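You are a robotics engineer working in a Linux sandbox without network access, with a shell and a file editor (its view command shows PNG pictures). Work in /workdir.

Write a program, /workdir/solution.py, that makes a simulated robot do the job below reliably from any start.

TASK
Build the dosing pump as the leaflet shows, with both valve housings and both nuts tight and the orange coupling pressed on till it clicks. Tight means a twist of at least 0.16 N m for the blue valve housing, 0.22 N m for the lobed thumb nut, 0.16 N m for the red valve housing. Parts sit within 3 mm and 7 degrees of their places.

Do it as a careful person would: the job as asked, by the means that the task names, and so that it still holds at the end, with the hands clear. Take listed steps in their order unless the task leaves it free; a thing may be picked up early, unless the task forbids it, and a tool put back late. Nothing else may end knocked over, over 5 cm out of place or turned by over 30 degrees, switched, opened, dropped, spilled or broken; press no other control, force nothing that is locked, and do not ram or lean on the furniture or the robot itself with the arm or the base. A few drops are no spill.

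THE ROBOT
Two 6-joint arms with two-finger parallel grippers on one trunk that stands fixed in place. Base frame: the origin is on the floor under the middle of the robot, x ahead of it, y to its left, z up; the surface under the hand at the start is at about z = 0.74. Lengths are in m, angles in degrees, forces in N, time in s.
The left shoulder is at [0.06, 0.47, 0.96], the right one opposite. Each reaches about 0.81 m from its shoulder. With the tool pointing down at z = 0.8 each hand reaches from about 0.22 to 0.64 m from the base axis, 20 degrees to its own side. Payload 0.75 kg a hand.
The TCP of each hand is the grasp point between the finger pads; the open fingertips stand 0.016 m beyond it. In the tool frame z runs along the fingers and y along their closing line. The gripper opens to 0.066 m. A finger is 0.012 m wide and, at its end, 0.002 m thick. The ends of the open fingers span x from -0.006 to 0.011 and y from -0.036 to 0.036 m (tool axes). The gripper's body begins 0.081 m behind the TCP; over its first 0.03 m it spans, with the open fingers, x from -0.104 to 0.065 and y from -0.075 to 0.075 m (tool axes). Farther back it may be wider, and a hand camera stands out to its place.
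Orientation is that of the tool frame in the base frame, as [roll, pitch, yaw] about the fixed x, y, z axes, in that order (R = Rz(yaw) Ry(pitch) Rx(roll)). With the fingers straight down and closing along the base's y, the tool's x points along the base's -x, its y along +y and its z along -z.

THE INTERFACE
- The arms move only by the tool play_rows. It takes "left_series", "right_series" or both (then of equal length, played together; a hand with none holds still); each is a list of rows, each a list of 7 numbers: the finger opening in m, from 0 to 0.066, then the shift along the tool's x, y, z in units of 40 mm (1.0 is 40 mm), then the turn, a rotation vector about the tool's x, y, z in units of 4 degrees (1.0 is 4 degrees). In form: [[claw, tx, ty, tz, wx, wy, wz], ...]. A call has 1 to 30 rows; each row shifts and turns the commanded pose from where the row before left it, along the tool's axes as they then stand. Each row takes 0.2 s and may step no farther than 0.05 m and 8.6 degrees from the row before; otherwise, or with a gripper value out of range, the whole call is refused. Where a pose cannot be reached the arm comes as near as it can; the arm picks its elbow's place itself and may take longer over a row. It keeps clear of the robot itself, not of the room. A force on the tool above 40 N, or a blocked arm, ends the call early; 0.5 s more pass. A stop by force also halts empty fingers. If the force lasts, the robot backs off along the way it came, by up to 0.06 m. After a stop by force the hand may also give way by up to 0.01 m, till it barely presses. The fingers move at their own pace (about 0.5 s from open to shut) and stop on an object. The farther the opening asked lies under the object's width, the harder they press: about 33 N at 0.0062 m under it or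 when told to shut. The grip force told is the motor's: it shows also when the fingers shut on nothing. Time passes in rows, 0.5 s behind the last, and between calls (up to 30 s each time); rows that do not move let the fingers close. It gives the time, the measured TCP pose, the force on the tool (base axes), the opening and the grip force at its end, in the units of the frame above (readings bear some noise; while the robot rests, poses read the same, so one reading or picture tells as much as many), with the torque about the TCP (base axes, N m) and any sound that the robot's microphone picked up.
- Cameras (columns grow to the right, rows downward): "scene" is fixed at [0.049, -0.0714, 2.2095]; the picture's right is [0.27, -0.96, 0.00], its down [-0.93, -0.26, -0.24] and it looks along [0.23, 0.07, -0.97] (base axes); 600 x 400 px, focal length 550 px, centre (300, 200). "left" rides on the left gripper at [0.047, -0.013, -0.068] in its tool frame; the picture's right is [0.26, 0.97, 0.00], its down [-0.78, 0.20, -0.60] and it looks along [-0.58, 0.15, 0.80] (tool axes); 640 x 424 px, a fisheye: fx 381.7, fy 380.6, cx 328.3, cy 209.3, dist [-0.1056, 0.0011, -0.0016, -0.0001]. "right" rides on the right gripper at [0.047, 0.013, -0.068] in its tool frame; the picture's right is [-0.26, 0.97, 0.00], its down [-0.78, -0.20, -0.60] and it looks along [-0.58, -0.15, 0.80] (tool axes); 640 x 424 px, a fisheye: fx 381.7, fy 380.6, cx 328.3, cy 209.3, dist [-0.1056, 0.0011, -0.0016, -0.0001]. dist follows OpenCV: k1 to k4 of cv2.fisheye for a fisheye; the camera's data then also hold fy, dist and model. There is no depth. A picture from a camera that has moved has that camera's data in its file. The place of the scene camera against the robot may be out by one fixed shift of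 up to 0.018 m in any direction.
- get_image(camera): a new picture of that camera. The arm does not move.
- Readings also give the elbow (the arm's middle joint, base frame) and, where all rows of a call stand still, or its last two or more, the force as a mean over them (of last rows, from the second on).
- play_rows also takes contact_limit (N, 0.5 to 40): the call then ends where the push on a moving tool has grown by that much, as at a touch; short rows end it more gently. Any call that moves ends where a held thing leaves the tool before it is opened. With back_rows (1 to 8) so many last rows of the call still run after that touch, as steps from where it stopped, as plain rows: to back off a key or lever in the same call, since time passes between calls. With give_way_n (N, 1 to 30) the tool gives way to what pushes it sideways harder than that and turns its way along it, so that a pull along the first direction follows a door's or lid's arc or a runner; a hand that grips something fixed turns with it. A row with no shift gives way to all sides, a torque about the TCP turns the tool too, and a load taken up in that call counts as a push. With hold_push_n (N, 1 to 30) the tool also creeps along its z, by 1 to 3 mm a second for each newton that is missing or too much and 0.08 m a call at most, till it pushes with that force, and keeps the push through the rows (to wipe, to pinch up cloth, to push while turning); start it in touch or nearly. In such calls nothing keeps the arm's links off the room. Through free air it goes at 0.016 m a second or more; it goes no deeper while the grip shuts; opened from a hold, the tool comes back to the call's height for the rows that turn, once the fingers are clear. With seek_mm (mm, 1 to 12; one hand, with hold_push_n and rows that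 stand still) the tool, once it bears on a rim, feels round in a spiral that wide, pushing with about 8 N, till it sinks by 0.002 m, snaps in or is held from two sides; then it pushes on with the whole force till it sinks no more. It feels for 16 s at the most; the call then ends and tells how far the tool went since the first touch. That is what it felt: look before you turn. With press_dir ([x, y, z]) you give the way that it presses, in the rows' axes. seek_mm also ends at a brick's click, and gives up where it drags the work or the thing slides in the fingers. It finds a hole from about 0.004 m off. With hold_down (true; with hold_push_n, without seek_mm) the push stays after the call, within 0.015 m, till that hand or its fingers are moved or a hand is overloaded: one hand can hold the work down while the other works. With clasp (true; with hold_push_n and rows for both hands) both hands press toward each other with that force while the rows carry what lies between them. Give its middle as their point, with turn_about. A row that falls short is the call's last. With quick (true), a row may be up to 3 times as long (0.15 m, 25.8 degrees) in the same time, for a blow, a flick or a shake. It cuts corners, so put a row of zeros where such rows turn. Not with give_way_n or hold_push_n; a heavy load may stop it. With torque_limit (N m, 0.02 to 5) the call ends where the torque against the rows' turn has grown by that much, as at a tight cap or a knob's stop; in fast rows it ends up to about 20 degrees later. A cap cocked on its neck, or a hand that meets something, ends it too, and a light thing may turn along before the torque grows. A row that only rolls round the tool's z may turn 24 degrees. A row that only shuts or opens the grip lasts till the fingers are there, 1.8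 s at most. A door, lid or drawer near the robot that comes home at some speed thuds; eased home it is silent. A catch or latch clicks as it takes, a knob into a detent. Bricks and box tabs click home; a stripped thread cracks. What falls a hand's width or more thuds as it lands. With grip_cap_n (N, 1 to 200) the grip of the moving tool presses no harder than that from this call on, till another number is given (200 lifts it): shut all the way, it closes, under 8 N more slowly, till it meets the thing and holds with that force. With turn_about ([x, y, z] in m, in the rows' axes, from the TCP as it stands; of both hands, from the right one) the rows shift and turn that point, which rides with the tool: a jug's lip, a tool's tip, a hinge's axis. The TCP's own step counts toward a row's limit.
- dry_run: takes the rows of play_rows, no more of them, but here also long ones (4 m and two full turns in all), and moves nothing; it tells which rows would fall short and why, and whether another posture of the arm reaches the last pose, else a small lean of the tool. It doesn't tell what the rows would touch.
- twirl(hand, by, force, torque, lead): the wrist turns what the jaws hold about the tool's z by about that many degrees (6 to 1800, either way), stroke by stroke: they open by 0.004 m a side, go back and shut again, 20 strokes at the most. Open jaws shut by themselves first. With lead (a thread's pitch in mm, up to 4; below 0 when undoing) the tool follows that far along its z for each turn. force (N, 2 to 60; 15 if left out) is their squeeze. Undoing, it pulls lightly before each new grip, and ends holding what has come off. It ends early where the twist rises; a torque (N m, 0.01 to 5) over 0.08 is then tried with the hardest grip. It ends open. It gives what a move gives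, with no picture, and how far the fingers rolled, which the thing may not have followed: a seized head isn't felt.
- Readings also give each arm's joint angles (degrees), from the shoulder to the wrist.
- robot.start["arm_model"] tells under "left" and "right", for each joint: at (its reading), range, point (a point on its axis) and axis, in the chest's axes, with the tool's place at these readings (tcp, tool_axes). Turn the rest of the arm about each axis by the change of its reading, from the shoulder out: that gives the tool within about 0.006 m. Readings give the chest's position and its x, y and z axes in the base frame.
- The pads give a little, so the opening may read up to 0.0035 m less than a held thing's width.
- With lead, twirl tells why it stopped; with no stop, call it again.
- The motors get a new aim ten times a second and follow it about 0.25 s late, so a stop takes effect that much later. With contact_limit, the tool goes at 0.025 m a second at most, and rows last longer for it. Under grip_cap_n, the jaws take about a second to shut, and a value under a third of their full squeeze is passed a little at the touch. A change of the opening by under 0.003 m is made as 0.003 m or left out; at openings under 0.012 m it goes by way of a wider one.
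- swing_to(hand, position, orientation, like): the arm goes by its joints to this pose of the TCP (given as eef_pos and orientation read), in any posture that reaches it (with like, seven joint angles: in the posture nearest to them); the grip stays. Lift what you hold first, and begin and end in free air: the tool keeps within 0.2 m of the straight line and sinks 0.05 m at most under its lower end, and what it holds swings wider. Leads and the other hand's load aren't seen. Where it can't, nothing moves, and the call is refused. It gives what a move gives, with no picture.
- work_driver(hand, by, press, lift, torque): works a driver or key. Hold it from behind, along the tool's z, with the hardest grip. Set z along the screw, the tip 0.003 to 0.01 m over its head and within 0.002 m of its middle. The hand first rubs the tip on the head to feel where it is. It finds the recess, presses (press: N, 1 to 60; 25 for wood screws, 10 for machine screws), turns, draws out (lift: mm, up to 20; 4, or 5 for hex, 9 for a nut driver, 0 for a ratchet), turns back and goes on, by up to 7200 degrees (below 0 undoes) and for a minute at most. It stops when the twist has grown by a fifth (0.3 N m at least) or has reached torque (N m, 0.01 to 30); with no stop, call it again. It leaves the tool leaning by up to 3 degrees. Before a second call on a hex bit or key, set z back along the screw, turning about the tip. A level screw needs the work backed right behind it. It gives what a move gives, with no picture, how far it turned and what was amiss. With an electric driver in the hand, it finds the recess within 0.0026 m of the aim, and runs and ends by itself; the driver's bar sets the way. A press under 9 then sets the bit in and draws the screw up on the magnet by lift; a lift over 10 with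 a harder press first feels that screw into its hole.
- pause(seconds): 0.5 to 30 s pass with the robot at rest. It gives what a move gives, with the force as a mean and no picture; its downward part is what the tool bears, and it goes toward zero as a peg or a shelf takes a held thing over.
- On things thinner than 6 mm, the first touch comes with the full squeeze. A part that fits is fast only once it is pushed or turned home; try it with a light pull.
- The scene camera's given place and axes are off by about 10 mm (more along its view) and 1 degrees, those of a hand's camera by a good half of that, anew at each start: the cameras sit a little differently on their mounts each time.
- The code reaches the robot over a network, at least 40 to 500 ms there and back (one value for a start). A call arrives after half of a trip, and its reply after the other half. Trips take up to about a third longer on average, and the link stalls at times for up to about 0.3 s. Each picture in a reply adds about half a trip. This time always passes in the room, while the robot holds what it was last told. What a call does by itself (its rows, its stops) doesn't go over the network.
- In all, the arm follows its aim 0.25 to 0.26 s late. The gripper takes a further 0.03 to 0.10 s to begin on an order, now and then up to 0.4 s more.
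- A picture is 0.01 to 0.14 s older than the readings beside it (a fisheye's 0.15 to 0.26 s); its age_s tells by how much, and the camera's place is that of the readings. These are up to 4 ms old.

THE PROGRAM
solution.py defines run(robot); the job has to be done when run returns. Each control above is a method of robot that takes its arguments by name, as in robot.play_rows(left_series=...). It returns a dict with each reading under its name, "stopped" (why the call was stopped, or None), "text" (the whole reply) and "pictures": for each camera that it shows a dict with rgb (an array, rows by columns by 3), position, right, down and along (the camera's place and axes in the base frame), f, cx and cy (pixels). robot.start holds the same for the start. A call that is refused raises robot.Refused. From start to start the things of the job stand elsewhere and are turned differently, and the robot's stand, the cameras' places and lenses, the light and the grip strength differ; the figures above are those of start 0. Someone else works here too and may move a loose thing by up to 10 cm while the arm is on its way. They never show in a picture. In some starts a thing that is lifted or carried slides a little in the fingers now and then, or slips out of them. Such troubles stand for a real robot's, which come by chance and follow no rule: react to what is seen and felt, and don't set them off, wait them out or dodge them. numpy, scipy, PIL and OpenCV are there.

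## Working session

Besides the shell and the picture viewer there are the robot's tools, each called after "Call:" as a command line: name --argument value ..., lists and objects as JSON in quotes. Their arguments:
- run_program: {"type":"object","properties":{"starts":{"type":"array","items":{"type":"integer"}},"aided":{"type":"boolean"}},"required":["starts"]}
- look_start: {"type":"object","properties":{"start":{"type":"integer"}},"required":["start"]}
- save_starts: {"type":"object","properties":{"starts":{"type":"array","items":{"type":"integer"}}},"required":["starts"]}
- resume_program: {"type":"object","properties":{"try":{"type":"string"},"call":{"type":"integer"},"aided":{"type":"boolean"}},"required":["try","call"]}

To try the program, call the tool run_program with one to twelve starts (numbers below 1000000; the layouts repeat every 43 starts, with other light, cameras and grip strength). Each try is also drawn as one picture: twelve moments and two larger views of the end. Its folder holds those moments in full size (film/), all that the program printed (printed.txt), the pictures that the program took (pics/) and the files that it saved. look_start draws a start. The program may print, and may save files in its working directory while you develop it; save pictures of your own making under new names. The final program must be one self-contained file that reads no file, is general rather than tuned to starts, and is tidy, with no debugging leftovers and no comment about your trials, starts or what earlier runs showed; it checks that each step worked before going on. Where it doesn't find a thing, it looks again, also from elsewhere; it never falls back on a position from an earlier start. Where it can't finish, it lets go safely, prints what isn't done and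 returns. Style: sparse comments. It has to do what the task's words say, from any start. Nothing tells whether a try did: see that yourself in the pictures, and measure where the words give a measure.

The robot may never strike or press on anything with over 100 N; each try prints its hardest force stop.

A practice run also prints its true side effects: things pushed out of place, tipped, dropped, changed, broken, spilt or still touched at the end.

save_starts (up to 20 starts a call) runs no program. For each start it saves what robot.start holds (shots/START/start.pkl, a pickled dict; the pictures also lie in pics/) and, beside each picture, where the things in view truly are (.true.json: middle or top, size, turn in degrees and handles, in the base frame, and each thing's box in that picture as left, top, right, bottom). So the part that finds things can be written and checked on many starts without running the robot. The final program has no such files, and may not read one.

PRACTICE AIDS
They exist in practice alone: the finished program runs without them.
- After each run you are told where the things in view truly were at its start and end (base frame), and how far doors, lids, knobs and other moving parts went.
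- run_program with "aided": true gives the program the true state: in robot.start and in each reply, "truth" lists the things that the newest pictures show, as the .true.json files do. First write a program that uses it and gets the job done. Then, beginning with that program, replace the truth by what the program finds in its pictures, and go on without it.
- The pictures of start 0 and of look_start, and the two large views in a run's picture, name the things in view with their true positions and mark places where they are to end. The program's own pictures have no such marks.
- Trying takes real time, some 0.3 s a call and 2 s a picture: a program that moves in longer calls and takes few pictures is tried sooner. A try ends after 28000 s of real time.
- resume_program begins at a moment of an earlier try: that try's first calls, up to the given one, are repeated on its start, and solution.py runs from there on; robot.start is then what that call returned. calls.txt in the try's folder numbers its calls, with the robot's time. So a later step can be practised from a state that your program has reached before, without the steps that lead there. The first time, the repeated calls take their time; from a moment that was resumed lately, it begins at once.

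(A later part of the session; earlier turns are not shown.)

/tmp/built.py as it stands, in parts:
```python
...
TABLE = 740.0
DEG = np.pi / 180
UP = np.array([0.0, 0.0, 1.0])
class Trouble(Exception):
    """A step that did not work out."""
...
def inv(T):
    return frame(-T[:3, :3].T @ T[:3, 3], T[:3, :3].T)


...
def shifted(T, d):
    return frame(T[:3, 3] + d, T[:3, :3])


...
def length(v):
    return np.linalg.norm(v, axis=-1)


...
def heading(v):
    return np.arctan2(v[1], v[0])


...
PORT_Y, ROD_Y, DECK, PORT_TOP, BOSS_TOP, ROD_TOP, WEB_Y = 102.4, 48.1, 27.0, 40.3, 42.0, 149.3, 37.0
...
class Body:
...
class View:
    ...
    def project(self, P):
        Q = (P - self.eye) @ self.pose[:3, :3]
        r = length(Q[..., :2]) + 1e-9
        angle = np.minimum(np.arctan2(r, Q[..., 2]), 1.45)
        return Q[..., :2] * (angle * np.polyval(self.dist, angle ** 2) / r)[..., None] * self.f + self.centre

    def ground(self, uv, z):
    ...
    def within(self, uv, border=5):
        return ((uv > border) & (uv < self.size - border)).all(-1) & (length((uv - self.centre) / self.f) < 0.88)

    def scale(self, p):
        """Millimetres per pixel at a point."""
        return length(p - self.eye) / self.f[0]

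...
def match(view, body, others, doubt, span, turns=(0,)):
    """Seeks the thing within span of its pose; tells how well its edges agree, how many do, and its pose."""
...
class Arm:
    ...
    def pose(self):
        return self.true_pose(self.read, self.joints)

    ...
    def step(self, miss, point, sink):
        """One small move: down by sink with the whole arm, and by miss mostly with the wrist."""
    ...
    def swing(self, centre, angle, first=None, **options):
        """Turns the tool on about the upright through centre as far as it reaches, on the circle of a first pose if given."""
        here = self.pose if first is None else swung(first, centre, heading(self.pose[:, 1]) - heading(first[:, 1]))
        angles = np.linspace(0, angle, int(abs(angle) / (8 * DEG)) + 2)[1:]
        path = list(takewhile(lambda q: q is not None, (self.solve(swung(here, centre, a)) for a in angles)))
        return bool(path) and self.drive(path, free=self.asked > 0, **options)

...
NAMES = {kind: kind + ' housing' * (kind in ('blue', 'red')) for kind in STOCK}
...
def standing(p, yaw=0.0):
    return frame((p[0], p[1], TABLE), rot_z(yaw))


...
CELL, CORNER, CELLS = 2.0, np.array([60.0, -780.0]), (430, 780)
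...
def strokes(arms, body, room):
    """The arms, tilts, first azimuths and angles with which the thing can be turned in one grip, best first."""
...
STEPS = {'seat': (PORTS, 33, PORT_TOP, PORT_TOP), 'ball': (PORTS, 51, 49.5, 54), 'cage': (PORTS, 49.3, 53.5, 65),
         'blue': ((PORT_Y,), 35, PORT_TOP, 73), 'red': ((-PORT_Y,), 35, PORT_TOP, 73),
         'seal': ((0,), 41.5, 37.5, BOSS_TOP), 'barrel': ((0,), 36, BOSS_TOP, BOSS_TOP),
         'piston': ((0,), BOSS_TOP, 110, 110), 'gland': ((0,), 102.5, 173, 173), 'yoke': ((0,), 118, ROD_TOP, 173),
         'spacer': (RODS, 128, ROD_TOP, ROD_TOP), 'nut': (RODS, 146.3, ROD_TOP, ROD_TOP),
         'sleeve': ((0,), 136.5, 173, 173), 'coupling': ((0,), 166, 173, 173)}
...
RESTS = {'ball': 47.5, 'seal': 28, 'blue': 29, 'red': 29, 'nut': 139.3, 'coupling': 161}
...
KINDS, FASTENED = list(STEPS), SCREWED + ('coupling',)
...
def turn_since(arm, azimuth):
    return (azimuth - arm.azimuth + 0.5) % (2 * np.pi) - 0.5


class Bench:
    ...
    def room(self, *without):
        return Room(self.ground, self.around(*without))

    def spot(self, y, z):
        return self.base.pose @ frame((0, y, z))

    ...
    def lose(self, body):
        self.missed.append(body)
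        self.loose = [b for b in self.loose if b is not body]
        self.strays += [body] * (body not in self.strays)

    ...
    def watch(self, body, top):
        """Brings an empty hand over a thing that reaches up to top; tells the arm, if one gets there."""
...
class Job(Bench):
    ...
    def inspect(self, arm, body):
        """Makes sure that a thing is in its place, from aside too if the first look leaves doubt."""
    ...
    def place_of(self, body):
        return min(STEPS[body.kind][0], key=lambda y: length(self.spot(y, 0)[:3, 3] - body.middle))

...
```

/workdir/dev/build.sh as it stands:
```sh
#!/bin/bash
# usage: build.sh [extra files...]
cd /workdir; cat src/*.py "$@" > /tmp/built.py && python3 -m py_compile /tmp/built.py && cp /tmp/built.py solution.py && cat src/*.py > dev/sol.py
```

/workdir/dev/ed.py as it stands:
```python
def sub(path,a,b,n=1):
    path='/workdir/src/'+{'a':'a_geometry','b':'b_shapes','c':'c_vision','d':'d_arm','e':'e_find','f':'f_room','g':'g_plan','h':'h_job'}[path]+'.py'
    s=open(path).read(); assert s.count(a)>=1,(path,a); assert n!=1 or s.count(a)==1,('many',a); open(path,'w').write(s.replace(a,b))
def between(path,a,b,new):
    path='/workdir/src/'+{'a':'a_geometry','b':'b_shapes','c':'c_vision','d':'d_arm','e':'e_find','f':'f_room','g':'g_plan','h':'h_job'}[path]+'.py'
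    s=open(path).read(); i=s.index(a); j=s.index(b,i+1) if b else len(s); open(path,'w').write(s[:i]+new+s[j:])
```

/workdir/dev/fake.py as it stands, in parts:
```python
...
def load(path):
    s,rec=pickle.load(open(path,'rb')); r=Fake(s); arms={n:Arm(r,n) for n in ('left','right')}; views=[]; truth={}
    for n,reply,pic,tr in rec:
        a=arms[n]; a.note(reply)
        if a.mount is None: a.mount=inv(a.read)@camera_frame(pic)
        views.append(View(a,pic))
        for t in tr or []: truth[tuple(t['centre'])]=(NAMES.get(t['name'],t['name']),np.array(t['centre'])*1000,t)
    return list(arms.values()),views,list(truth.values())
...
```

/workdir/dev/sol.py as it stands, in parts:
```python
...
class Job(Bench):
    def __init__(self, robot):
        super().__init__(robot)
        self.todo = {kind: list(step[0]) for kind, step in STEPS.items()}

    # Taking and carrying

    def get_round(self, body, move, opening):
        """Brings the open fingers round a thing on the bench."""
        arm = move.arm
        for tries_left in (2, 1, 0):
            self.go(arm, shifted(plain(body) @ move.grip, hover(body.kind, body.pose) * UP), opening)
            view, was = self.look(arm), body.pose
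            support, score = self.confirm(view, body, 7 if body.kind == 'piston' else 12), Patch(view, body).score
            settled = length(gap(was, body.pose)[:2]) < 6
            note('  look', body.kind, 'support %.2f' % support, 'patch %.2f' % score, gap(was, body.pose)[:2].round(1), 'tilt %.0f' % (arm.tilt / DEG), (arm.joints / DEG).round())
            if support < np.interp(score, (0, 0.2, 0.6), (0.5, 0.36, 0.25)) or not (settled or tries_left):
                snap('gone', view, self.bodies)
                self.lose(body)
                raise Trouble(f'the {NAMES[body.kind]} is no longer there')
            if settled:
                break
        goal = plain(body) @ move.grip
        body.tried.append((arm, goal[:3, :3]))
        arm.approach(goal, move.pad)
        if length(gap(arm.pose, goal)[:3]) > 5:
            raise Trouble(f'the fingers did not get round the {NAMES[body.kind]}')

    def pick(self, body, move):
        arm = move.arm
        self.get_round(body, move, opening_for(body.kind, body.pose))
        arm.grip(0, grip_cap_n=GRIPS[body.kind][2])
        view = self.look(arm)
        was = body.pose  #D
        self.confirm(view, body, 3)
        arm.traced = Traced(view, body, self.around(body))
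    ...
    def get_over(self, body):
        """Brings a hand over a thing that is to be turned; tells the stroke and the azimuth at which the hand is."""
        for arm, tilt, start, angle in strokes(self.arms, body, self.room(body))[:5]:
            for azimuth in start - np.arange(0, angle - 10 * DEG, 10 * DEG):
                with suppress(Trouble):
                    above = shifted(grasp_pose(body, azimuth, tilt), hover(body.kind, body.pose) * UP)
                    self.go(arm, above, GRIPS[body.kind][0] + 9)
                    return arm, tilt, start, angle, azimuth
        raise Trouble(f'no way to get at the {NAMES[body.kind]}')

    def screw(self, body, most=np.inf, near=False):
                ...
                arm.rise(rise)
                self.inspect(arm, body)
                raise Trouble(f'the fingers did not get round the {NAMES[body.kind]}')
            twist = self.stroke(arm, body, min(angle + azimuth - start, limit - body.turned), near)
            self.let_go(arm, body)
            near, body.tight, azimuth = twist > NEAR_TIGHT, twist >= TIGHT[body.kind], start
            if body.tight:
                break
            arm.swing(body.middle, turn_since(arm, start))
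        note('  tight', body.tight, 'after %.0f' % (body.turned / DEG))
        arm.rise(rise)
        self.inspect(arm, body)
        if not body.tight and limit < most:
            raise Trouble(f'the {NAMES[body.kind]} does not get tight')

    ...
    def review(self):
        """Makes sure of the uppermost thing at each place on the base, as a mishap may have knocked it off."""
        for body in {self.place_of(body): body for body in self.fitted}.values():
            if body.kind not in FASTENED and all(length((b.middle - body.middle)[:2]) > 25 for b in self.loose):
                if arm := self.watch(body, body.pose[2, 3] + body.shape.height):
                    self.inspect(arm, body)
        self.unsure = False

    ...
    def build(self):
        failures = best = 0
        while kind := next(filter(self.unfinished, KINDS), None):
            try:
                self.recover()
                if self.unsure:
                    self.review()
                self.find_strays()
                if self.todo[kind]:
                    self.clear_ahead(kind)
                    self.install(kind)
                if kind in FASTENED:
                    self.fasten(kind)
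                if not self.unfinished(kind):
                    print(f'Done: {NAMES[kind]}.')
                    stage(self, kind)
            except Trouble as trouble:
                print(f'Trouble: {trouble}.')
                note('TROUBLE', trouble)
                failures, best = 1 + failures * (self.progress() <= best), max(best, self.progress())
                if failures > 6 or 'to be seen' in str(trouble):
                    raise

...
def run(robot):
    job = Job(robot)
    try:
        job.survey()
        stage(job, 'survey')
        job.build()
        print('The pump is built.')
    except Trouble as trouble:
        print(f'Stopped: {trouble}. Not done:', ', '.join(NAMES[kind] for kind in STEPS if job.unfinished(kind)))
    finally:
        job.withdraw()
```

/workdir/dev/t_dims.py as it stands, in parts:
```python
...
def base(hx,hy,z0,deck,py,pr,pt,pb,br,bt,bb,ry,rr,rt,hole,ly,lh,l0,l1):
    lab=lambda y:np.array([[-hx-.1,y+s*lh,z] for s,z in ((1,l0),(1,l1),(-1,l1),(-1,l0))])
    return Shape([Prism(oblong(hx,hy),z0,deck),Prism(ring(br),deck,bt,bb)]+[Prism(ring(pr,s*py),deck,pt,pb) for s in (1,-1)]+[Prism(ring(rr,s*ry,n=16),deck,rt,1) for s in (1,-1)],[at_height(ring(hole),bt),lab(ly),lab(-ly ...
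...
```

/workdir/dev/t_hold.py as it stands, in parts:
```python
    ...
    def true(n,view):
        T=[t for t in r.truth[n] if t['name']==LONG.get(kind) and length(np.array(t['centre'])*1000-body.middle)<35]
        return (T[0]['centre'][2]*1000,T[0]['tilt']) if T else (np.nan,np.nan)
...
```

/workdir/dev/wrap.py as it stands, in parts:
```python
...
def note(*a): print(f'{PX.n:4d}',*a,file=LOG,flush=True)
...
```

```bash
cd /workdir; cat src/e_find.py
```

```text
# ---------------------------------------------------------------- finding things

# kind: how many there are, their colour
STOCK = {'cage': (2, 'teal'), 'coupling': (1, 'orange'), 'sleeve': (1, 'yellow'), 'spacer': (2, 'yellow'),
         'nut': (2, 'dark'), 'seal': (1, 'blue'), 'blue': (1, 'blue'), 'red': (1, 'red'), 'base': (1, 'pale'),
         'yoke': (1, 'pale'), 'gland': (1, 'pale'), 'piston': (1, 'pale'), 'barrel': (1, 'clear'),
         'seat': (2, 'pale'), 'ball': (2, 'pale')}
NAMES = {kind: kind + ' housing' * (kind in ('blue', 'red')) for kind in STOCK}
LANDMARKS = ('cage', 'coupling', 'sleeve', 'spacer', 'nut', 'seal', 'gland', 'seat')
# The leans at which a thing that has fallen can come to rest, besides upright.
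LEANS = {'seat': (90, 180), 'cage': (90, 180), 'blue': (90, 180), 'red': (90, 180), 'coupling': (90, 180),
         'barrel': (90,), 'spacer': (90,), 'sleeve': (90,), 'piston': (96.4,), 'gland': (90, 118.4, 180), 'nut': (64, 90, 180)}
FLAT = np.array([15, 15, 0.01, 1e-4, 1e-4, 0.3])


def standing(p, yaw=0.0):
    return frame((p[0], p[1], TABLE), rot_z(yaw))


def lying(kind, p, yaw, lean=90 * DEG):
    shape, axes = SHAPES[kind], rot_z(yaw) @ rot_y(lean)
    heart = axes[:, 2] * min(shape.height / 2, 25)
    return frame((p[0] - heart[0], p[1] - heart[1], TABLE - (shape.corners @ axes[2]).min()), axes)


def fallen(kind, p):
    """The poses other than upright in which a thing can rest at p."""
    return [lying(kind, p, yaw * DEG, lean * DEG) for lean in LEANS.get(kind, ())
            for yaw in range(0, 360 if lean < 180 else 1, 10 if kind == 'piston' else 20)]


class Patch:
    """How well a thing's silhouette agrees with the colours of one picture."""

    def __init__(self, view, body):
        self.share = self.score = self.weight = self.clear = self.own = 0.0
        self.gone = False
        uv = view.project(apply(body.pose, body.shape.corners))
        if not view.within(view.project(body.middle), -30):
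            return
        band = int(np.clip(4 / view.scale(body.middle), 3, 12))
        origin = np.int32(uv.min(0)) - band - 2
        size = np.int32(uv.max(0)) + band + 3 - origin
        shape = np.zeros(size[::-1], np.uint8)
        prisms = body.shape.prisms[:1] if body.kind in ('red', 'base') else body.shape.prisms
        for prism in prisms:
            view.paint(shape, apply(body.pose, prism.corners), origin, bent=len(prism.poly) == 4)
        if body.kind == 'seal':
            holes = [np.zeros_like(shape) for _ in range(2)]
            for hole, z in zip(holes, (1, body.shape.height - 1)):
                view.paint(hole, apply(body.pose, body.shape.marks[0] * [1, 1, 0] + z * UP), origin)
            shape &= 1 - (holes[0] & holes[1])
        around = cv2.dilate(shape, cv2.getStructuringElement(cv2.MORPH_ELLIPSE, (2 * band + 1,) * 2)) > shape
        open_, own, mat = (crop(m, origin, size) for m in
                           (~view.hidden, view.colour[STOCK[body.kind][1]], view.colour['mat']))
        inside, around = (shape > 0) & open_, around & open_
        if inside.sum() < 15 or around.sum() < 15:
            return
        self.share, self.clear, self.own = inside.sum() / shape.sum(), mat[around].mean(), own[inside].mean()
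        self.score = (self.own + 1 - mat[inside].mean()) / 2 - own[around].mean() - 0.3 * (1 - self.clear)
        self.gone = self.share > 0.7 and self.own < 0.12 and mat[inside].mean() > 0.6 and view.scale(body.middle) < 0.9
        self.weight = self.share ** 2 / view.scale(body.middle) if self.share > 0.4 else 0.0


def crop(mask, origin, size):
    out = np.zeros(size[::-1], bool)
    low, high = np.maximum(origin, 0), np.minimum(origin + size, mask.shape[::-1])
    if (high > low).all():
        out[low[1] - origin[1]:high[1] - origin[1], low[0] - origin[0]:high[0] - origin[0]] = \
            mask[low[1]:high[1], low[0]:high[0]]
    return out


def best_views(views, body, count):
    return sorted(views, key=lambda view: -Patch(view, body).weight)[:count]


def agreement(views, body):
    """The silhouette's score over the pictures, minding most those in which nothing is in the way."""
    patches = [Patch(view, body) for view in views]
    weight = np.array([p.weight * (0.15 + p.clear) for p in patches])
    return weight @ [p.score for p in patches] / (weight.sum() + 0.05)


def climb(views, body, steps):
    """Slides and turns the thing on the bench to where its silhouette agrees best."""
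    views = best_views(views, body, 5)
    moves = [np.eye(6)[0], np.eye(6)[1]]
    if body.kind in ('base', 'yoke') or is_lying(body.pose):
        moves.append(np.eye(6)[5] / max(body.shape.radius, body.shape.height / 3))
    best = agreement(views, body)
    for step in steps:
        for _ in range(8):
            before = best
            for move in moves:
                for sign in (1, -1):
                    middle = frame(body.middle)
                    trial = Body(body.kind, nudged(middle, sign * step * move) @ inv(middle) @ body.pose)
                    score = agreement(views, trial)
                    if score > best:
                        best, body.pose = score, trial.pose
                        break
            if best == before:
                break
    return best


def mat_at_barb(views, body):
    """How much of the mat shows where the red housing's barb would be."""
    barb = apply(body.pose, np.linspace(54, 66, 7)[:, None] * UP)
    return np.mean([view.pick(view.colour['mat'], view.project(barb)) for view in best_views(views, body, 4)])


def refine(views, body, others):
    """Fits a thing on the bench to its edges; tells how well they agree."""
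    def support(pose):
        return np.mean([Sight.of(view, Body(body.kind, pose), 2.5, others).support(pose) for view in views])

    views = best_views(views, body, 4)
    doubt = FLAT * [0.4, 0.4, 1, 1, 1, 1 if body.kind in ('nut', 'yoke') or is_lying(body.pose) else 1e-3]
    spins = np.arange(0, 72, 12) * DEG if body.kind == 'nut' else [0]
    probes = [Body(body.kind, body.pose @ frame(R=rot_z(spin))) for spin in spins]
    for probe in probes:
        fit(views, probe, doubt, others, (8, 4, 2.5))
    body.pose = max((probe.pose for probe in probes), key=support)
    return support(body.pose)


def way_up(views, body, others):
    """Finds in which way a thing that may have fallen has come to rest; tells how well its edges agree."""
    upright = Body(body.kind, standing(body.middle))
    poses = [match(view, upright, others, FLAT * [0.3, 0.3, 1, 1, 1, 1], 24)[2] for view in best_views(views, upright, 3)]
    poses += [b.pose for view in views for _, b in guesses(view, body.kind)
              if length(b.middle - body.middle) < 100 and all(apart(b, other) for other in others)]
    probes = [Body(body.kind, pose) for pose in [body.pose, upright.pose, *poses, *fallen(body.kind, body.middle)]]
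    distinct, ranked = [], []
    for probe in sorted(probes, key=lambda probe: -climb(views, probe, (4, 1.5))):
        if len(distinct) < 8 and all(length(probe.pose[:3, 2] - axis) > 0.35 for axis in distinct):
            distinct.append(probe.pose[:3, 2])
            refine(views, probe, others)
            alone = {view: Body(body.kind, probe.pose) for view in views}
            support = np.mean([fit([v], b, spread(0.7, 0.3), others, (4, 2.5))[0].support(b.pose) for v, b in alone.items()])
            # The few edges of an upturned seat fit an upright one too.
            handicap = 0.4 * (body.kind == 'seat' and probe.pose[2, 2] < -0.9)
            ranked.append((support + agreement(views, probe) - handicap, support, probe.pose))
    note('  ways', *['%.0f/%.0f %.2f %.2f;' % (lean(T) / DEG, heading(T[:, 2]) / DEG, s, t - s) for t, s, T in sorted(ranked, key=front, reverse=True)[:5]])
    _, support, body.pose = max(ranked, key=front)
    return support


def guesses(view, kind, anyhow=False):
    """Places where a patch of the picture might be a thing of this kind, with their scores."""
    shape = SHAPES[kind]
    mask = cv2.morphologyEx(np.uint8(view.colour[STOCK[kind][1]] & ~view.hidden), cv2.MORPH_CLOSE, np.ones((3, 3)))
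    out = []
    for contour in cv2.findContours(mask, cv2.RETR_LIST, cv2.CHAIN_APPROX_NONE)[0]:
        moments = cv2.moments(contour)
        if moments['m00'] < 25 or cv2.contourArea(contour, True) > 0:
            continue
        z = TABLE + {'base': 20, 'red': 21, 'piston': 40}.get(kind, shape.height / 2)
        p = view.ground(np.array([moments['m10'], moments['m01']]) / moments['m00'], z)
        area = moments['m00'] * view.scale(p) ** 2 / shape.area
        if not (172 < p[0] < 850 and abs(p[1]) < 750 and 0.25 < area < 3):
            continue
        rim = view.ground(contour[:, 0], z)[:, :2]
        if kind in ('base', 'yoke'):
            centre, sides, angle = cv2.minAreaRect(np.float32(rim))
            yaw = wrap(2 * (angle * DEG + (sides[0] > sides[1]) * np.pi / 2)) / 2
            poses = [standing(centre, yaw)] + [standing(p, yaw * DEG) for yaw in range(-75, 91, 15)]
        elif kind == 'red':
            poses = [standing(p)] + [lying(kind, p, yaw * DEG) for yaw in range(0, 180, 15)]
        elif kind == 'piston':
            foot = view.ground(contour[:, 0], TABLE)
            near = foot[length(foot - view.eye).argmin()]
            poses = [standing(near + shape.radius * unit((near - view.eye) * [1, 1, 0]))]
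        else:
            poses = [standing(p)]
        for group in filter(None, (poses, anyhow and fallen(kind, p))):
            body = max((Body(kind, pose) for pose in group), key=lambda b: Patch(view, b).score)
            patch = Patch(view, body)
            if patch.score > 0.15 and patch.clear > 0.3:
                out.append((patch, body))
    return out


def apart(a, b):
    """Whether two things on the bench leave each other room; a ball may lie inside the seal."""
    if {a.kind, b.kind} == {'ball', 'seal'}:
        return True
    for one, other in ((a, b), (b, a)):
        prism = one.shape.prisms[0]
        p = apply(inv(one.pose), other.middle)
        if lean(one.pose) < 0.5 and (prism.normal @ p[:2] - prism.offset).max() < 8:
            return False
    return length((a.middle - b.middle)[:2]) > 20


def search(views, kinds, known=(), ground=None, missed=()):
    """The things of these kinds that the pictures show, best first, but for likenesses that have misled twice."""
    found = []
    for kind in kinds:
        tried = []
        for _, body in sorted((g for view in views for g in guesses(view, kind, bool(known))), key=lambda g: -g[0].score):
            if len(tried) > 12 or any(length(body.middle - p) < 6 for p in tried):
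                continue
            tried.append(body.middle)
            if all(apart(body, other) for other in known) and agreement(views, body) > 0.1:
                climb(views, body, (8, 3, 1) if kind in ('base', 'yoke', 'piston') else (2, 1))
                tried.append(body.middle)
                found.append((agreement(views, body), body))
    chosen = []
    for score, body in sorted(found, key=lambda f: -f[0]):
        body.score = score
        others = list(known) + chosen
        free = body.middle[0] > 185 if ground is None else ground[cell(body.middle)] < TABLE + 10
        misled = sum(b.kind == body.kind and b.score > score - 0.15 and not apart(b, body) for b in missed) > 1
        if (score > 0.3 and free and not misled and sum(b.kind == body.kind for b in others) < STOCK[body.kind][0]
                and all(apart(body, other) for other in others)):
            chosen.append(body)
    return chosen


# ---------------------------------------------------------------- calibration

def landmarks(views):
    """Things seen in several pictures, each with its edges there; needs no calibration."""
    groups = []
    seen = [(patch.score, view, body) for view in views for kind in LANDMARKS for patch, body in guesses(view, kind)
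            if patch.score > 0.55 and patch.share > 0.9]
    taken = []
    for _, view, body in sorted(seen, key=lambda s: -s[0]):
        if any(view is v and not apart(body, b) for v, b in taken):
            continue
        taken.append((view, body))
        sight = fit([view], body, FLAT)[0]
        for first, sights in groups:
            if first.kind == body.kind and length(first.middle - body.middle) < 35:
                sights.append(sight)
                break
        else:
            groups.append((body, [sight]))
    return [group for group in groups if len(group[1]) > 1]


def adjust(arms, groups, widths):
    """Finds the arms' errors and the things' places that agree best with the edges seen."""
    views = list({id(s.view): s.view for _, sights in groups for s in sights}.values())
    for width in widths:
        size = 18 * len(arms) + 6 * len(groups) + 6 * len(views)
        prior = np.r_[np.tile(ARM_DOUBT, len(arms)), np.tile(FLAT * [9, 9, 1, 1, 1, 1], len(groups)),
                      np.tile(spread(0.25, 0.06), len(views))] ** -2
        H, b = np.diag(prior), np.zeros(size)
        b[:18 * len(arms)] = -np.concatenate([arm.error for arm in arms]) * prior[:18 * len(arms)]
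        slopes = [view.arm.camera_slopes(view) for view in views]
        for k, (body, sights) in enumerate(groups):
            for sight in sights:
                sight.reweigh(body.pose, width)
                dH, db = sight.equations(body.pose)
                v, a = views.index(sight.view), arms.index(sight.view.arm)
                lever = -np.eye(6)
                lever[:3, 3:] = cross(np.eye(3), sight.view.eye - body.pose[:3, 3]).T
                J = np.hstack([lever @ slopes[v], np.eye(6), lever])
                at = np.r_[18 * a + np.arange(18), 18 * len(arms) + 6 * k + np.arange(6),
                           size - 6 * len(views) + 6 * v + np.arange(6)]
                trust = 2 / np.sqrt(len(sight.P) / 8 + 1)
                H[np.ix_(at, at)] += trust * J.T @ dH @ J
                b[at] += trust * J.T @ db
        x = np.linalg.solve(H, b)
        for a, arm in enumerate(arms):
            arm.error = arm.error + x[18 * a:18 * a + 18]
        for k, (body, _) in enumerate(groups):
            body.pose = nudged(body.pose, x[18 * len(arms) + 6 * k:][:6])
        for view in views:
            view.locate()


def calibrate(arms, views):
    """Works out the arms' errors from the pictures; tells the things that they show."""
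    # What the two arms see may come together only in a second round.
    for _ in range(0 if arms[0].calibrated else 2):
        adjust(arms, landmarks(views), (40, 20, 10, 6, 4, 2, 1.5))
    for arm in arms:
        arm.calibrated = True
    for reaches in ((6, 4), (3, 2)):
        for view in views:
            view.settle()
        found = search(views, list(STOCK))
        for reach in reaches:
            groups = [(b, [Sight.of(v, b, reach, found) for v in views if v.within(v.project(b.middle), -60)])
                      for b in found if b.kind not in ('red', 'ball', 'nut')]
            adjust(arms, [(b, [s for s in sights if len(s.P) > 8]) for b, sights in groups], (reach, reach / 2))
    return found
```

```bash
cd /workdir/dev; cat > e1.py <<'E'
from ed import *
sub('h',"""            arm.swing(body.middle, turn_since(arm, start))
""","""            arm.swing(body.middle, turn_since(arm, start), shifted(goal, 6 * UP))
""")
sub('h',"""        for arm, tilt, start, angle in strokes(self.arms, body, self.room(body))[:5]:
""","""        room, home = self.room(body), Body(body.kind, self.spot(self.place_of(body), RESTS[body.kind]))
        for arm, tilt, start, angle in strokes(self.arms, home, room)[:3] + strokes(self.arms, body, room)[:4]:
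""")
sub('h',"""        self.todo = {kind: list(step[0]) for kind, step in STEPS.items()}
""","""        self.todo = {kind: list(step[0]) for kind, step in STEPS.items()}
        self.doubted, self.unseen = {}, []
""")
sub('h',"""            self.lose(body)
            self.unsure = True
        raise Trouble(f'the {NAMES[body.kind]} is not in its place')
""","""            self.lose(body)
            self.unsure = True
            self.doubted[body.kind, self.place_of(body)] = body, inv(self.base.pose) @ body.pose
        raise Trouble(f'the {NAMES[body.kind]} is not in its place')

    def reinstate(self, kind):
        \"\"\"A thing that was fitted, could not be made out there and is nowhere else counts as fitted again.\"\"\"
        for y in self.todo[kind]:
            if (kind, y) in self.doubted:
                body, place = self.doubted.pop((kind, y))
                body.pose = self.base.pose @ place
                self.fitted.append(body)
                self.unseen.append(body)
                self.todo[kind].remove(y)
                return True
        return False
""")
sub('h',"""            if body.kind not in FASTENED and all(length((b.middle - body.middle)[:2]) > 25 for b in self.loose):
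                if arm := self.watch(body, body.pose[2, 3] + body.shape.height):
                    self.inspect(arm, body)
""","""            if body.kind in FASTENED or body in self.unseen:
                continue
            if all(length((b.middle - body.middle)[:2]) > 25 for b in self.loose):
                if arm := self.watch(body, body.pose[2, 3] + body.shape.height):
                    self.inspect(arm, body)
""")
sub('h',"""                note('TROUBLE', trouble)
""","""                note('TROUBLE', trouble)
                if f'no {NAMES[kind]} is to be seen' == str(trouble) and self.reinstate(kind):
                    continue
""")
sub('h',"""        print('The pump is built.')
""","""        print('The pump is built.', *(f'The {NAMES[body.kind]} could not be made out in its place.' for body in job.unseen))
""")
E
python3 e1.py; cd ..; dev/build.sh dev/wrap.py; ls shots | head -60 | tr '\n' ' '; ls shots/0 shots/0/pics 2>/dev/null; python3 - <<'E'
import json,glob
f=sorted(glob.glob('/workdir/shots/*/pics/*scene*.true.json'))
print(len(f)); d=json.load(open(f[0])); print(str(d)[:900])
E
cat src/c_vision.py | sed -n 1,310p
```

```text
0 1 10 11 12 13 14 15 16 17 18 19 2 3 4 5 6 7 8 9 shots/0:
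pics
start.pkl

shots/0/pics:
000_left.json
000_left.png
000_left.true.json
000_right.json
000_right.png
000_right.true.json
000_scene.json
000_scene.png
000_scene.true.json
20
{'time_s': 0.0, 'things': [{'name': 'valve seat', 'centre': [0.314, -0.034, 0.75], 'size': [0.024, 0.024, 0.02], 'yaw': -112.0, 'tilt': 0, 'foot_top_z': [0.74, 0.76], 'box': [314, 238, 323, 248]}, {'name': 'ball cage', 'centre': [0.251, -0.158, 0.751], 'size': [0.024, 0.024, 0.023], 'yaw': 132.0, 'tilt': 0, 'foot_top_z': [0.74, 0.763], 'box': [353, 272, 363, 282]}, {'name': 'brass spacer', 'centre': [0.586, -0.173, 0.745], 'size': [0.02, 0.02, 0.011], 'yaw': 118.0, 'tilt': 0, 'foot_top_z': [0.74, 0.751], 'box': [388, 160, 395, 167]}, {'name': 'valve seat', 'centre': [0.463, 0.46, 0.75], 'size': [0.024, 0.024, 0.02], 'yaw': 104.0, 'tilt': 0, 'foot_top_z': [0.74, 0.76], 'box': [158, 143, 168, 153]}, {'name': 'valve ball', 'centre': [0.328, -0.109, 0.748], 'size': [0.016, 0.016, 0.016], 'yaw': 100.0, 'tilt': 0, 'foot_top_z': [0.74, 0.756]}, {'name': 'ball cage', 'centre': [0.594, 0.192, 0.7
# ---------------------------------------------------------------- pictures

def against_mat(rgb):
    """Log redness, blueness and brightness, each relative to the green mat near by."""
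    log = np.log(cv2.GaussianBlur(rgb.astype(np.float32), (0, 0), 0.8) + 8)
    full = np.dstack([log[..., 0] - log[..., 1], log[..., 2] - log[..., 1], log[..., 1]])
    small = full[::4, ::4]
    u, v, w = small.transpose(2, 0, 1)
    green = (u < -0.1) & (u > -0.6) & (v < 0.12) & (v > -0.4) & (w > 3.9) & (u + v < -0.2)
    if green.sum() < 50:
        return full - np.float32([-0.3, -0.07, 5.1])
    usual = np.median(small[green], 0)
    mat = cv2.erode(np.float32(green & (length(small[..., :2] - usual[:2]) < 0.07)), np.ones((3, 3)))[..., None]
    both = np.dstack([small * mat, mat])
    near, far = cv2.GaussianBlur(both, (0, 0), 5), cv2.GaussianBlur(both, (0, 0), 18)
    wide = (far[..., :3] + 1e-3 * usual) / (far[..., 3:] + 1e-3)
    local = (near[..., :3] + 0.02 * wide) / (near[..., 3:] + 0.02)
    return full - cv2.resize(np.float32(local), rgb.shape[1::-1])


def colours(rgb):
    u, v, w = against_mat(rgb).transpose(2, 0, 1)
    warm, dark = (u > 0.15) & (v < -0.2), (w < -0.85) & (abs(u - 0.2) < 0.3) & (abs(v - 0.15) < 0.3)
    greyish = (u < 0.5) & (v > -0.15) & (v < 0.33) & ~dark
    return {'mat': (np.hypot(u, v) < 0.075) & (w > -0.85),
            'red': (u > 0.7) & (v > -0.3),
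            'orange': warm & (u > 0.65) & (v < -0.3),
            'yellow': warm & (u <= 0.65),
            'blue': (v > 0.36) & (u < 0.08),
            'teal': (u < -0.2) & (abs(v) < 0.2),
            'dark': dark,
            'pale': (u > 0.065) & greyish,
            'clear': (u > 0.02) & (u + v > 0.06) & greyish}


class View:
    """A hand camera's picture with the readings that go with it."""

    def __init__(self, arm, picture):
        self.arm, self.joints, self.opening = arm, arm.joints, arm.opening
        self.read = camera_frame(picture) @ inv(arm.mount)
        self.f = np.array([picture['f'], picture['fy']])
        self.centre = np.array([picture['cx'], picture['cy']])
        self.dist = np.r_[np.asarray(picture['dist'])[::-1], 1]
        self.rgb = picture['rgb']
        self.size = np.array(self.rgb.shape[1::-1])
        soft = cv2.GaussianBlur(self.rgb.astype(np.float32), (0, 0), 0.6)
        self.image = soft @ np.float32([[1 / 3, 1.8, 0], [1 / 3, -1.8, -1.8], [1 / 3, 0, 1.8]])
        self.colour = colours(self.rgb)
        self.settle()

    def locate(self):
        self.tool = self.arm.true_pose(self.read, self.joints)
        self.pose = self.tool @ self.arm.camera()
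        self.eye = self.pose[:3, 3]

    def moved(self, tool):
        """The view as it would be from another pose of the tool, to tell what would show."""
        other = copy(self)
        other.pose = tool @ self.arm.camera()
        other.eye = other.pose[:3, 3]
        return other

    def settle(self):
        """Takes over the arm's present calibration."""
        self.locate()
        hidden = np.zeros(self.rgb.shape[:2], np.uint8)
        for side in (1, -1):
            for piece in FINGER:
                self.paint(hidden, apply(self.tool, on_finger(piece, side, self.opening)), bent=True)
        grow = 7 if self.arm.calibrated else 41
        self.hidden = cv2.dilate(hidden, np.ones((grow, grow), np.uint8)) > 0
        self.hidden |= ~self.within(np.mgrid[:self.size[0], :self.size[1]].T, 2)

    def cover(self, bodies):
        for body in bodies:
            for prism in body.shape.prisms:
                P = apply(body.pose, prism.corners)
                if self.within(self.project(P)).any():
                    self.paint(self.hidden.view(np.uint8), P, bent=len(P) == 8)

    def project(self, P):
        Q = (P - self.eye) @ self.pose[:3, :3]
        r = length(Q[..., :2]) + 1e-9
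        angle = np.minimum(np.arctan2(r, Q[..., 2]), 1.45)
        return Q[..., :2] * (angle * np.polyval(self.dist, angle ** 2) / r)[..., None] * self.f + self.centre

    def ground(self, uv, z):
        m = (np.asarray(uv, float) - self.centre) / self.f
        angle = bent = length(m) + 1e-9
        for _ in range(8):
            angle = bent / np.polyval(self.dist, angle ** 2)
        ray = np.concatenate([m * (np.sin(angle) / bent)[..., None], np.cos(angle)[..., None]], -1)
        ray = ray @ self.pose[:3, :3].T
        return self.eye + ray * ((z - self.eye[2]) / np.minimum(ray[..., 2], -0.05))[..., None]

    def paint(self, mask, P, origin=(0, 0), bent=False):
        if bent:
            P = (P[:, None, None] + (P[:, None] - P[:, None, None]) * np.linspace(0, 0.5, 3)[:, None]).reshape(-1, 3)
        cv2.fillConvexPoly(mask, cv2.convexHull(np.int32((self.project(P) - origin) * 8)), 1, shift=3)

    def pick(self, mask, uv):
        i = np.clip(np.round(uv).astype(int), 0, self.size - 1)
        return mask[i[..., 1], i[..., 0]]

    def within(self, uv, border=5):
        return ((uv > border) & (uv < self.size - border)).all(-1) & (length((uv - self.centre) / self.f) < 0.88)

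    def scale(self, p):
        """Millimetres per pixel at a point."""
        return length(p - self.eye) / self.f[0]

    def shows(self, P, others=()):
        uv = self.project(P)
        seen = self.within(uv) & ~self.pick(self.hidden, uv)
        for body in others:
            to = body.middle - self.eye
            near = length(cross(unit(P - self.eye), to)) < np.hypot(body.shape.radius, body.shape.height / 2) + 2
            near &= seen
            if near.any():
                back = inv(body.pose)
                eye, Q = apply(back, self.eye), apply(back, P[near])
                seen[near] = ~body.shape.hides(eye, Q + 2.5 * unit(eye - Q), 0.7)
        return seen

    @cached_property
    def to_edges(self):
        """For each of eight directions, how far each pixel is from an edge that runs across it."""
        soft = cv2.GaussianBlur(self.image, (0, 0), 0.7)
        dx, dy = (cv2.Sobel(soft, -1, *order, scale=0.25) for order in ((1, 0), (0, 1)))
        ways = np.float32([(np.cos(a), np.sin(a)) for a in np.arange(8) * np.pi / 8])
        slopes = np.array([length(c * dx + s * dy) for c, s in ways])
        least, out = np.maximum(0.85 * slopes.max(0), 8), []
        for slope, way in zip(slopes, ways):
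            beside = np.maximum(*(ndimage.shift(slope, sign * way[::-1], order=1) for sign in (1, -1)))
            out.append(cv2.distanceTransform(np.uint8(slope < np.maximum(least, beside)), cv2.DIST_L2, 3))
        return np.array(out)

    def across(self, P, along):
        """The normals in the picture of lines through these points."""
        return unit(self.project(P + 0.1 * along) - self.project(P))[:, ::-1] * [1, -1]

    def nearness(self, uv, normal, width):
        """How near each pixel is to an edge with that normal; neutral where the view is blocked."""
        way = np.round(np.arctan2(normal[:, 1], normal[:, 0]) * 8 / np.pi).astype(int) % 8
        u, v = np.clip(np.round(uv).astype(int), 0, self.size - 1).transpose(2, 0, 1)
        return np.where(self.hidden[v, u], 0.3, np.exp(-0.5 * (self.to_edges[way, v, u] / width) ** 2))

    def seek_edges(self, P, along, reach):
        """For each point, the normal of its line in the picture, the nearest edge on it and its strength."""
        uv, normal = self.project(P), self.across(P, along)
        tangent = normal[:, ::-1] * [-1, 1]
        t = np.arange(-reach - 1.5, reach + 1.51, 0.5)
        profile = 0
        for aside in (-0.8, 0, 0.8):
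            p = np.float32((uv + aside * tangent)[:, None] + t[:, None] * normal[:, None])
            profile = profile + cv2.remap(self.image, p[..., 0], p[..., 1], cv2.INTER_LINEAR) / 3
        slope, t = length(profile[:, 4:] - profile[:, :-4]), t[3:-3]
        peak = (slope[:, 1:-1] >= slope[:, :-2]) & (slope[:, 1:-1] > slope[:, 2:])
        worth = np.sqrt(slope[:, 1:-1]) * peak * np.exp(-0.7 * (t / reach) ** 2)
        i, j = np.arange(len(P)), worth.argmax(1)
        a, b, c = slope[i, j], slope[i, j + 1], slope[i, j + 2]
        off = t[j] + np.clip(0.25 * (a - c) / np.minimum(a - 2 * b + c, -1e-6), -0.5, 0.5)
        return normal, uv + off[:, None] * normal, b * peak[i, j]


def camera_frame(picture):
    u, _, v = np.linalg.svd(np.array([picture['right'], picture['down'], picture['along']]).T)
    return frame(np.array(picture['position']) * 1000, u @ v)


class Sight:
    """The edges of one thing as found in one picture."""

    def __init__(self, view, pose, P, along, reach):
        self.view, self.expected = view, len(P)
        self.P, self.along, self.normal, self.found = P, along, P[:, :2], P[:, :2]
        if len(P):
            normal, found, strength = view.seek_edges(apply(pose, P), along @ pose[:3, :3].T, reach)
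            good = strength > 7
            self.P, self.along, self.normal, self.found = P[good], along[good], normal[good], found[good]
        self.weight = np.ones(len(self.P))

    @classmethod
    def of(cls, view, body, reach, others=()):
        P, along = body.shape.outline(apply(inv(body.pose), view.eye), 3 * view.scale(body.middle))
        seen = view.shows(apply(body.pose, P), [b for b in others if b is not body])
        return cls(view, body.pose, P[seen], along[seen], reach)

    def miss(self, pose):
        return ((self.view.project(apply(pose, self.P)) - self.found) * self.normal).sum(1)

    def reweigh(self, pose, width):
        self.weight = 1 / (1 + (self.miss(pose) / width) ** 2) ** 2

    def support(self, pose):
        return (abs(self.miss(pose)) < 1.0).sum() / max(self.expected, 30)

    def equations(self, pose):
        """Normal equations for a nudge of the thing."""
        P = apply(pose, self.P)
        uv = self.view.project(P + 0.05 * np.vstack([np.zeros(3), np.eye(3)])[:, None])
        slope = ((uv[1:] - uv[0]) * self.normal).sum(-1).T / 0.05
        J = np.hstack([slope, cross(P - pose[:3, 3], slope)])
        weighted = J.T * self.weight
        return weighted @ J, -weighted @ ((uv[0] - self.found) * self.normal).sum(1)


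class Traced:
    """A thing's outline just as one picture shows it, free of the model's small faults."""

    def __init__(self, view, body, others):
        sight, self.height = Sight.of(view, body, 3, others), body.shape.height
        miss = sight.miss(body.pose)
        across = at_height(sight.normal, 0) @ view.pose[:3, :3].T @ body.pose[:3, :3]
        sight.P = sight.P + across
        P = sight.P - across * (1 + miss / (sight.miss(body.pose) - miss))[:, None]
        self.P, self.along = P[abs(miss) < 2.5], sight.along[abs(miss) < 2.5]

    def outline(self, eye, step):
        return self.P, self.along


def scan(view, body, others, spins, slides, width):
    """The poses, out of so many turns and a grid of slides, in which the thing's outline best meets the edges."""
    P, along = body.shape.outline(apply(inv(body.pose), view.eye), 5 * view.scale(body.middle))
    P, along = apply(body.pose, P), along @ body.pose[:3, :3].T
    seen = np.flatnonzero(view.shows(P, others))
    if len(seen) < 10:
        return []
    P, along, flat = P[seen[::len(seen) // 250 + 1]], along[seen[::len(seen) // 250 + 1]], slides.reshape(-1, 3)
    score = np.array([view.nearness(view.project(apply(spin, P) + flat[:, None]),
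                                    view.across(apply(spin, P), along @ spin[:3, :3].T), width).mean(1) for spin in spins])
    score = score.reshape(len(spins), *slides.shape[:2])
    peaks = np.flatnonzero(score == ndimage.maximum_filter(score, (3, 5, 5)))
    return [shifted(spins[i // len(flat)] @ body.pose, flat[i % len(flat)])
            for i in peaks[np.argsort(-score.flat[peaks])][:5]]


def fit(views, body, doubt, others=(), reaches=(6, 3, 2), hinge=None):
    """Moves the body onto its edges; doubt says how far it may be off along and about the hinge's axes."""
    start, A = body.pose, np.eye(6)
    if hinge is not None:
        A[:3, 3:] = cross(np.eye(3), hinge[:3, 3] - start[:3, 3]).T
        A = np.kron(np.eye(2), hinge[:3, :3].T) @ A
    prior = A.T @ np.diag(1 / doubt ** 2) @ A
    for reach in reaches:
        sights = [Sight.of(view, body, reach, others) for view in views]
        for width in (reach, reach / 2, reach / 2.5):
            H, b = prior.copy(), prior @ gap(body.pose, start)
            for sight in sights:
                sight.reweigh(body.pose, width)
                dH, db = sight.equations(body.pose)
                trust = 1 / (1 + len(sight.P) / 60)
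                H, b = H + trust * dH, b + trust * db
            body.pose = nudged(body.pose, np.linalg.solve(H, b))
    return sights


def match(view, body, others, doubt, span, turns=(0,)):
    """Seeks the thing within span of its pose; tells how well its edges agree, how many do, and its pose."""
    others, scale = [b for b in others if b is not body], view.scale(body.middle)

    def settled(pose, reaches):
        probe = Body(body.kind, pose, body.shape)
        sight = fit([view], probe, doubt, others, reaches)[0]
        moved = gap(body.pose, probe.pose)
        cost = 0.003 * length(moved[:2]) + (body.kind == 'base') * abs(moved[5]) * 22 / np.sqrt(len(sight.P) + 1)
        return sight.support(probe.pose) - cost, len(sight.P), probe.pose

    step = max(2.5 * scale, span / 14)
    line = np.arange(-int(span / step), int(span / step) + 1) * step
    poses = scan(view, body, others, [swung(np.eye(4), body.middle, a) for a in turns],
                 np.array([[(x, y, 0) for y in line] for x in line]), max(2.0, 0.6 * step / scale))
    best = max((settled(pose, (6, 4, 2.5)) for pose in [body.pose] + poses), key=front)
    steps = 1.4 * np.array([(1, 0, 0), (-1, 0, 0), (0, 1, 0), (0, -1, 0)])
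    return max([best] + [settled(shifted(best[2], step), (3, 2.5)) for step in steps], key=front)


def favour(view, body, others, stay, pose):
    """How much better the outline meets the edges in another pose, going by the points that tell the two apart."""
    P, along = body.shape.outline(apply(inv(stay), view.eye), 3 * view.scale(body.middle))

    def edges(T):
        Q = apply(T, P)
        uv, normal = view.project(Q), view.across(Q, along @ T[:3, :3].T)
        return uv, normal, view.shows(Q, others), view.nearness(uv[None], normal, 1.5)[0]

    (uv, normal, seen, near), (uv1, _, seen1, near1) = edges(stay), edges(pose)
    telling = seen & seen1 & (abs(((uv1 - uv) * normal).sum(1)) > 2.5)
    return (near1 - near)[telling].sum() / (telling.sum() + 20)


def track(view, body, others, hinge, most):
    """How well a held thing shows, and its pose: as before, unless telling edges show that it slid or tipped."""
    def settled(pose, doubt):
        probe = Body(body.kind, pose, body.shape)
        return fit([view], probe, np.array(doubt), others, (5, 3, 2.5), hinge)[0].support(probe.pose), probe.pose

    tips = body.kind != 'ball'
    support, stay = settled(body.pose, [0.2, 0.3, 0.4, 0.003, 0.01, 0.003])
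    spins = [hinge @ frame(R=rot_y(tip * DEG)) @ inv(hinge) for tip in (range(-24, 25, 2) if tips else [0])]
    poses = scan(view, body, others, spins, np.arange(4, -most, -1.0)[:, None, None] * UP, 2.5)
    found = [settled(pose, [0.4, 0.3, 2, 0.004, 0.05 if tips else 0.004, 0.004]) for pose in poses]
    moved = [(favour(view, body, others, stay, pose), s, pose) for s, pose in found if s > support]
    return max([(0.33, support, stay)] + moved, key=front)[1:]
```

```bash
cd /workdir/dev; cat > t_90.py <<'E'
from t_89 import *
job,views,found=load()
pump,others=job.pump()
doubt=np.array([3,3,0.8,0.002,0.002,0.02])
for k,v in enumerate(views):
    t=time.time(); out=[]
    for kind,y in (('blue',PORT_Y),('red',-PORT_Y)):
        mask=np.uint8(v.colour[kind]&~v.hidden); n,lab,st,c=cv2.connectedComponentsWithStats(mask)
        if n>1:
            i=1+st[1:,4].argmax(); p=v.ground(c[i],TABLE+55); out.append((kind,p.round()[:2],round(st[i,4]*v.scale(p)**2)))
    print(k,v.eye.round(),out)
    if not v.within(v.project(np.array([423,-80,TABLE+30.])),0): continue
    probe=Body('base',pump.pose,pump.shape)
    for span,turns in ((110,np.arange(-60,61,4)),(20,np.arange(-6,7,1.5))):
        s,n,probe.pose=match(v,probe,others,doubt,span,turns*DEG)
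        print('    %.2f %d'%(s,n),probe.pose[:3,3].round(),round(heading(probe.pose[:,0])/DEG),round(time.time()-t,1))
E
timeout 400 python3 t_90.py
```

```text
0 [436. -79. 926.] [('blue', array([382.,  45.]), 1660), ('red', array([621., 737.]), 1010)]
1 [ 267.  523. 1115.] [('blue', array([852., 545.]), 3402)]
2 [444. -85. 984.] [('blue', array([433., 120.]), 1124), ('red', array([692.,  14.]), 167)]
3 [ 444.  -86. 1018.] [('blue', array([432., 127.]), 1274), ('red', array([696.,  16.]), 172)]
4 [ 218.  388. 1060.] []
5 [ 224.  500. 1059.] [('blue', array([396., 251.]), 383)]
6 [ 395.  562. 1052.] [('blue', array([834., 453.]), 2359), ('red', array([674.,  66.]), 78)]
    0.00 0 [476. -51. 740.] 0 0.2
    0.00 0 [476. -51. 740.] 0 0.3
7 [ 446.  294. 1032.] [('blue', array([893., 489.]), 12620)]
8 [ 393.  209. 1034.] [('blue', array([700.,  99.]), 193), ('red', array([ 455., -108.]), 1811)]
    0.14 266 [476. -51. 740.] 0 1.6
    0.15 263 [477. -50. 740.] 1 2.3
9 [ 342.  100. 1033.] [('blue', array([370.,  23.]), 1713), ('red', array([ 696., -101.]), 185)]
    0.05 173 [477. -50. 740.] 0 1.5
    0.04 177 [477. -48. 740.] -1 2.4
10 [ 242.   82. 1056.] [('blue', array([413., 169.]), 1652), ('red', array([688.,  24.]), 174)]
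    0.00 0 [476. -51. 740.] 0 1.3
    0.00 0 [476. -51. 740.] 0 2.1
11 [ 317.  234. 1055.] [('blue', array([421., 201.]), 1632)]
    0.00 0 [476. -51. 740.] 0 0.3
    0.00 0 [476. -51. 740.] 0 0.6
12 [ 293.  352. 1055.] [('blue', array([874., 496.]), 8358), ('red', array([671.,  70.]), 137)]
13 [ 375.  201. 1049.] [('blue', array([430., 195.]), 1435), ('red', array([665.,  47.]), 15)]
14 [ 212. -368. 1053.] [('red', array([ 432., -190.]), 163)]
15 [ 223. -484. 1050.] []
16 [ 385. -539. 1048.] [('blue', array([362., -17.]), 1315), ('red', array([ 441., -242.]), 14)]
    0.42 171 [480. -52. 740.] 0 1.3
    0.42 169 [480. -52. 740.] 0 1.9
17 [ 439. -275. 1021.] []
18 [ 379. -186. 1030.] [('blue', array([423., 116.]), 688), ('red', array([ 468., -161.]), 1480)]
19 [ 321.  -87. 1024.] [('blue', array([360.,  14.]), 1773), ('red', array([ 463., -162.]), 1170)]
    0.11 356 [476. -52. 740.] 0 1.9
    0.11 358 [476. -52. 740.] 0 3.2
20 [ 228.  -63. 1048.] [('blue', array([392., 130.]), 773), ('red', array([ 457., -160.]), 1864)]
    0.20 279 [476. -51. 740.] 1 1.5
    0.21 264 [479. -53. 740.] 0 2.3
21 [ 291. -232. 1050.] [('blue', array([358.,  10.]), 2125), ('red', array([ 463., -163.]), 1634)]
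    0.22 195 [477. -54. 740.] 0 1.7
    0.39 294 [463. -60. 740.] 2 2.7
22 [ 275. -349. 1042.] [('blue', array([ 393., -113.]), 147), ('red', array([ 464., -165.]), 1991)]
    0.26 303 [474. -53. 740.] -1 1.6
    0.31 368 [471. -59. 740.] -2 2.5
23 [ 377. -186. 1043.] [('red', array([ 468., -163.]), 1443)]
```

```bash
cd /workdir/dev; cat > t_91.py <<'E'
from fake import *
import json,glob
from t_89 import D
arms=[]
for st in pickle.load(open(D+'/arms.pkl','rb')):
    a=Arm.__new__(Arm); a.__dict__.update(st); a.error=np.zeros(18); arms.append(a)
bases=[]
for f in sorted(glob.glob('/workdir/shots/*/pics/*scene*.true.json')):
    for t in json.load(open(f))['things']:
        if 'base' in t['name']: bases.append((np.array(t['centre'][:2])*1000,t['yaw'],t['name']))
print(len(bases),bases[:2])
bases=[b[:2] for b in bases]+[(np.array([476,-51]),0)]
for p,yaw in bases:
    job=Job.__new__(Job); job.arms=arms; job.ground=np.full(CELLS,TABLE,np.float32); job.loose=[]
    job.base=Body('base',standing(p,(((yaw+45)%90)-45)*DEG)); line='%s %4d '%(p.round(),yaw)
    for kind,y,upto in (('blue',PORT_Y,4),('red',-PORT_Y,5),('nut',ROD_Y,12),('nut',-ROD_Y,12)):
        job.fitted=[Body(k,job.spot(yy,RESTS.get(k,STEPS[k][1]))) for k in KINDS[:upto] for yy in STEPS[k][0]]
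        b=next(b for b in job.fitted if b.kind==kind and job.place_of(b)==y); room=job.room(b); line+=' |'
        for z in (STEPS[kind][1],RESTS[kind]):
            b.pose=job.spot(y,z); s=strokes(arms,b,room)
            line+=' %s%2d/%3d'%(s[0][0].name[0],round(s[0][1]/DEG),round(s[0][3]/DEG)) if s else ' -------'
    print(line,flush=True)
E
timeout 400 python3 t_91.py
```

```text
0 []
[476 -51]    0  | l 7/105 l 7/100 | r 7/105 r 7/105 | r29/105 l29/ 95 | r 7/195 r 0/240
```

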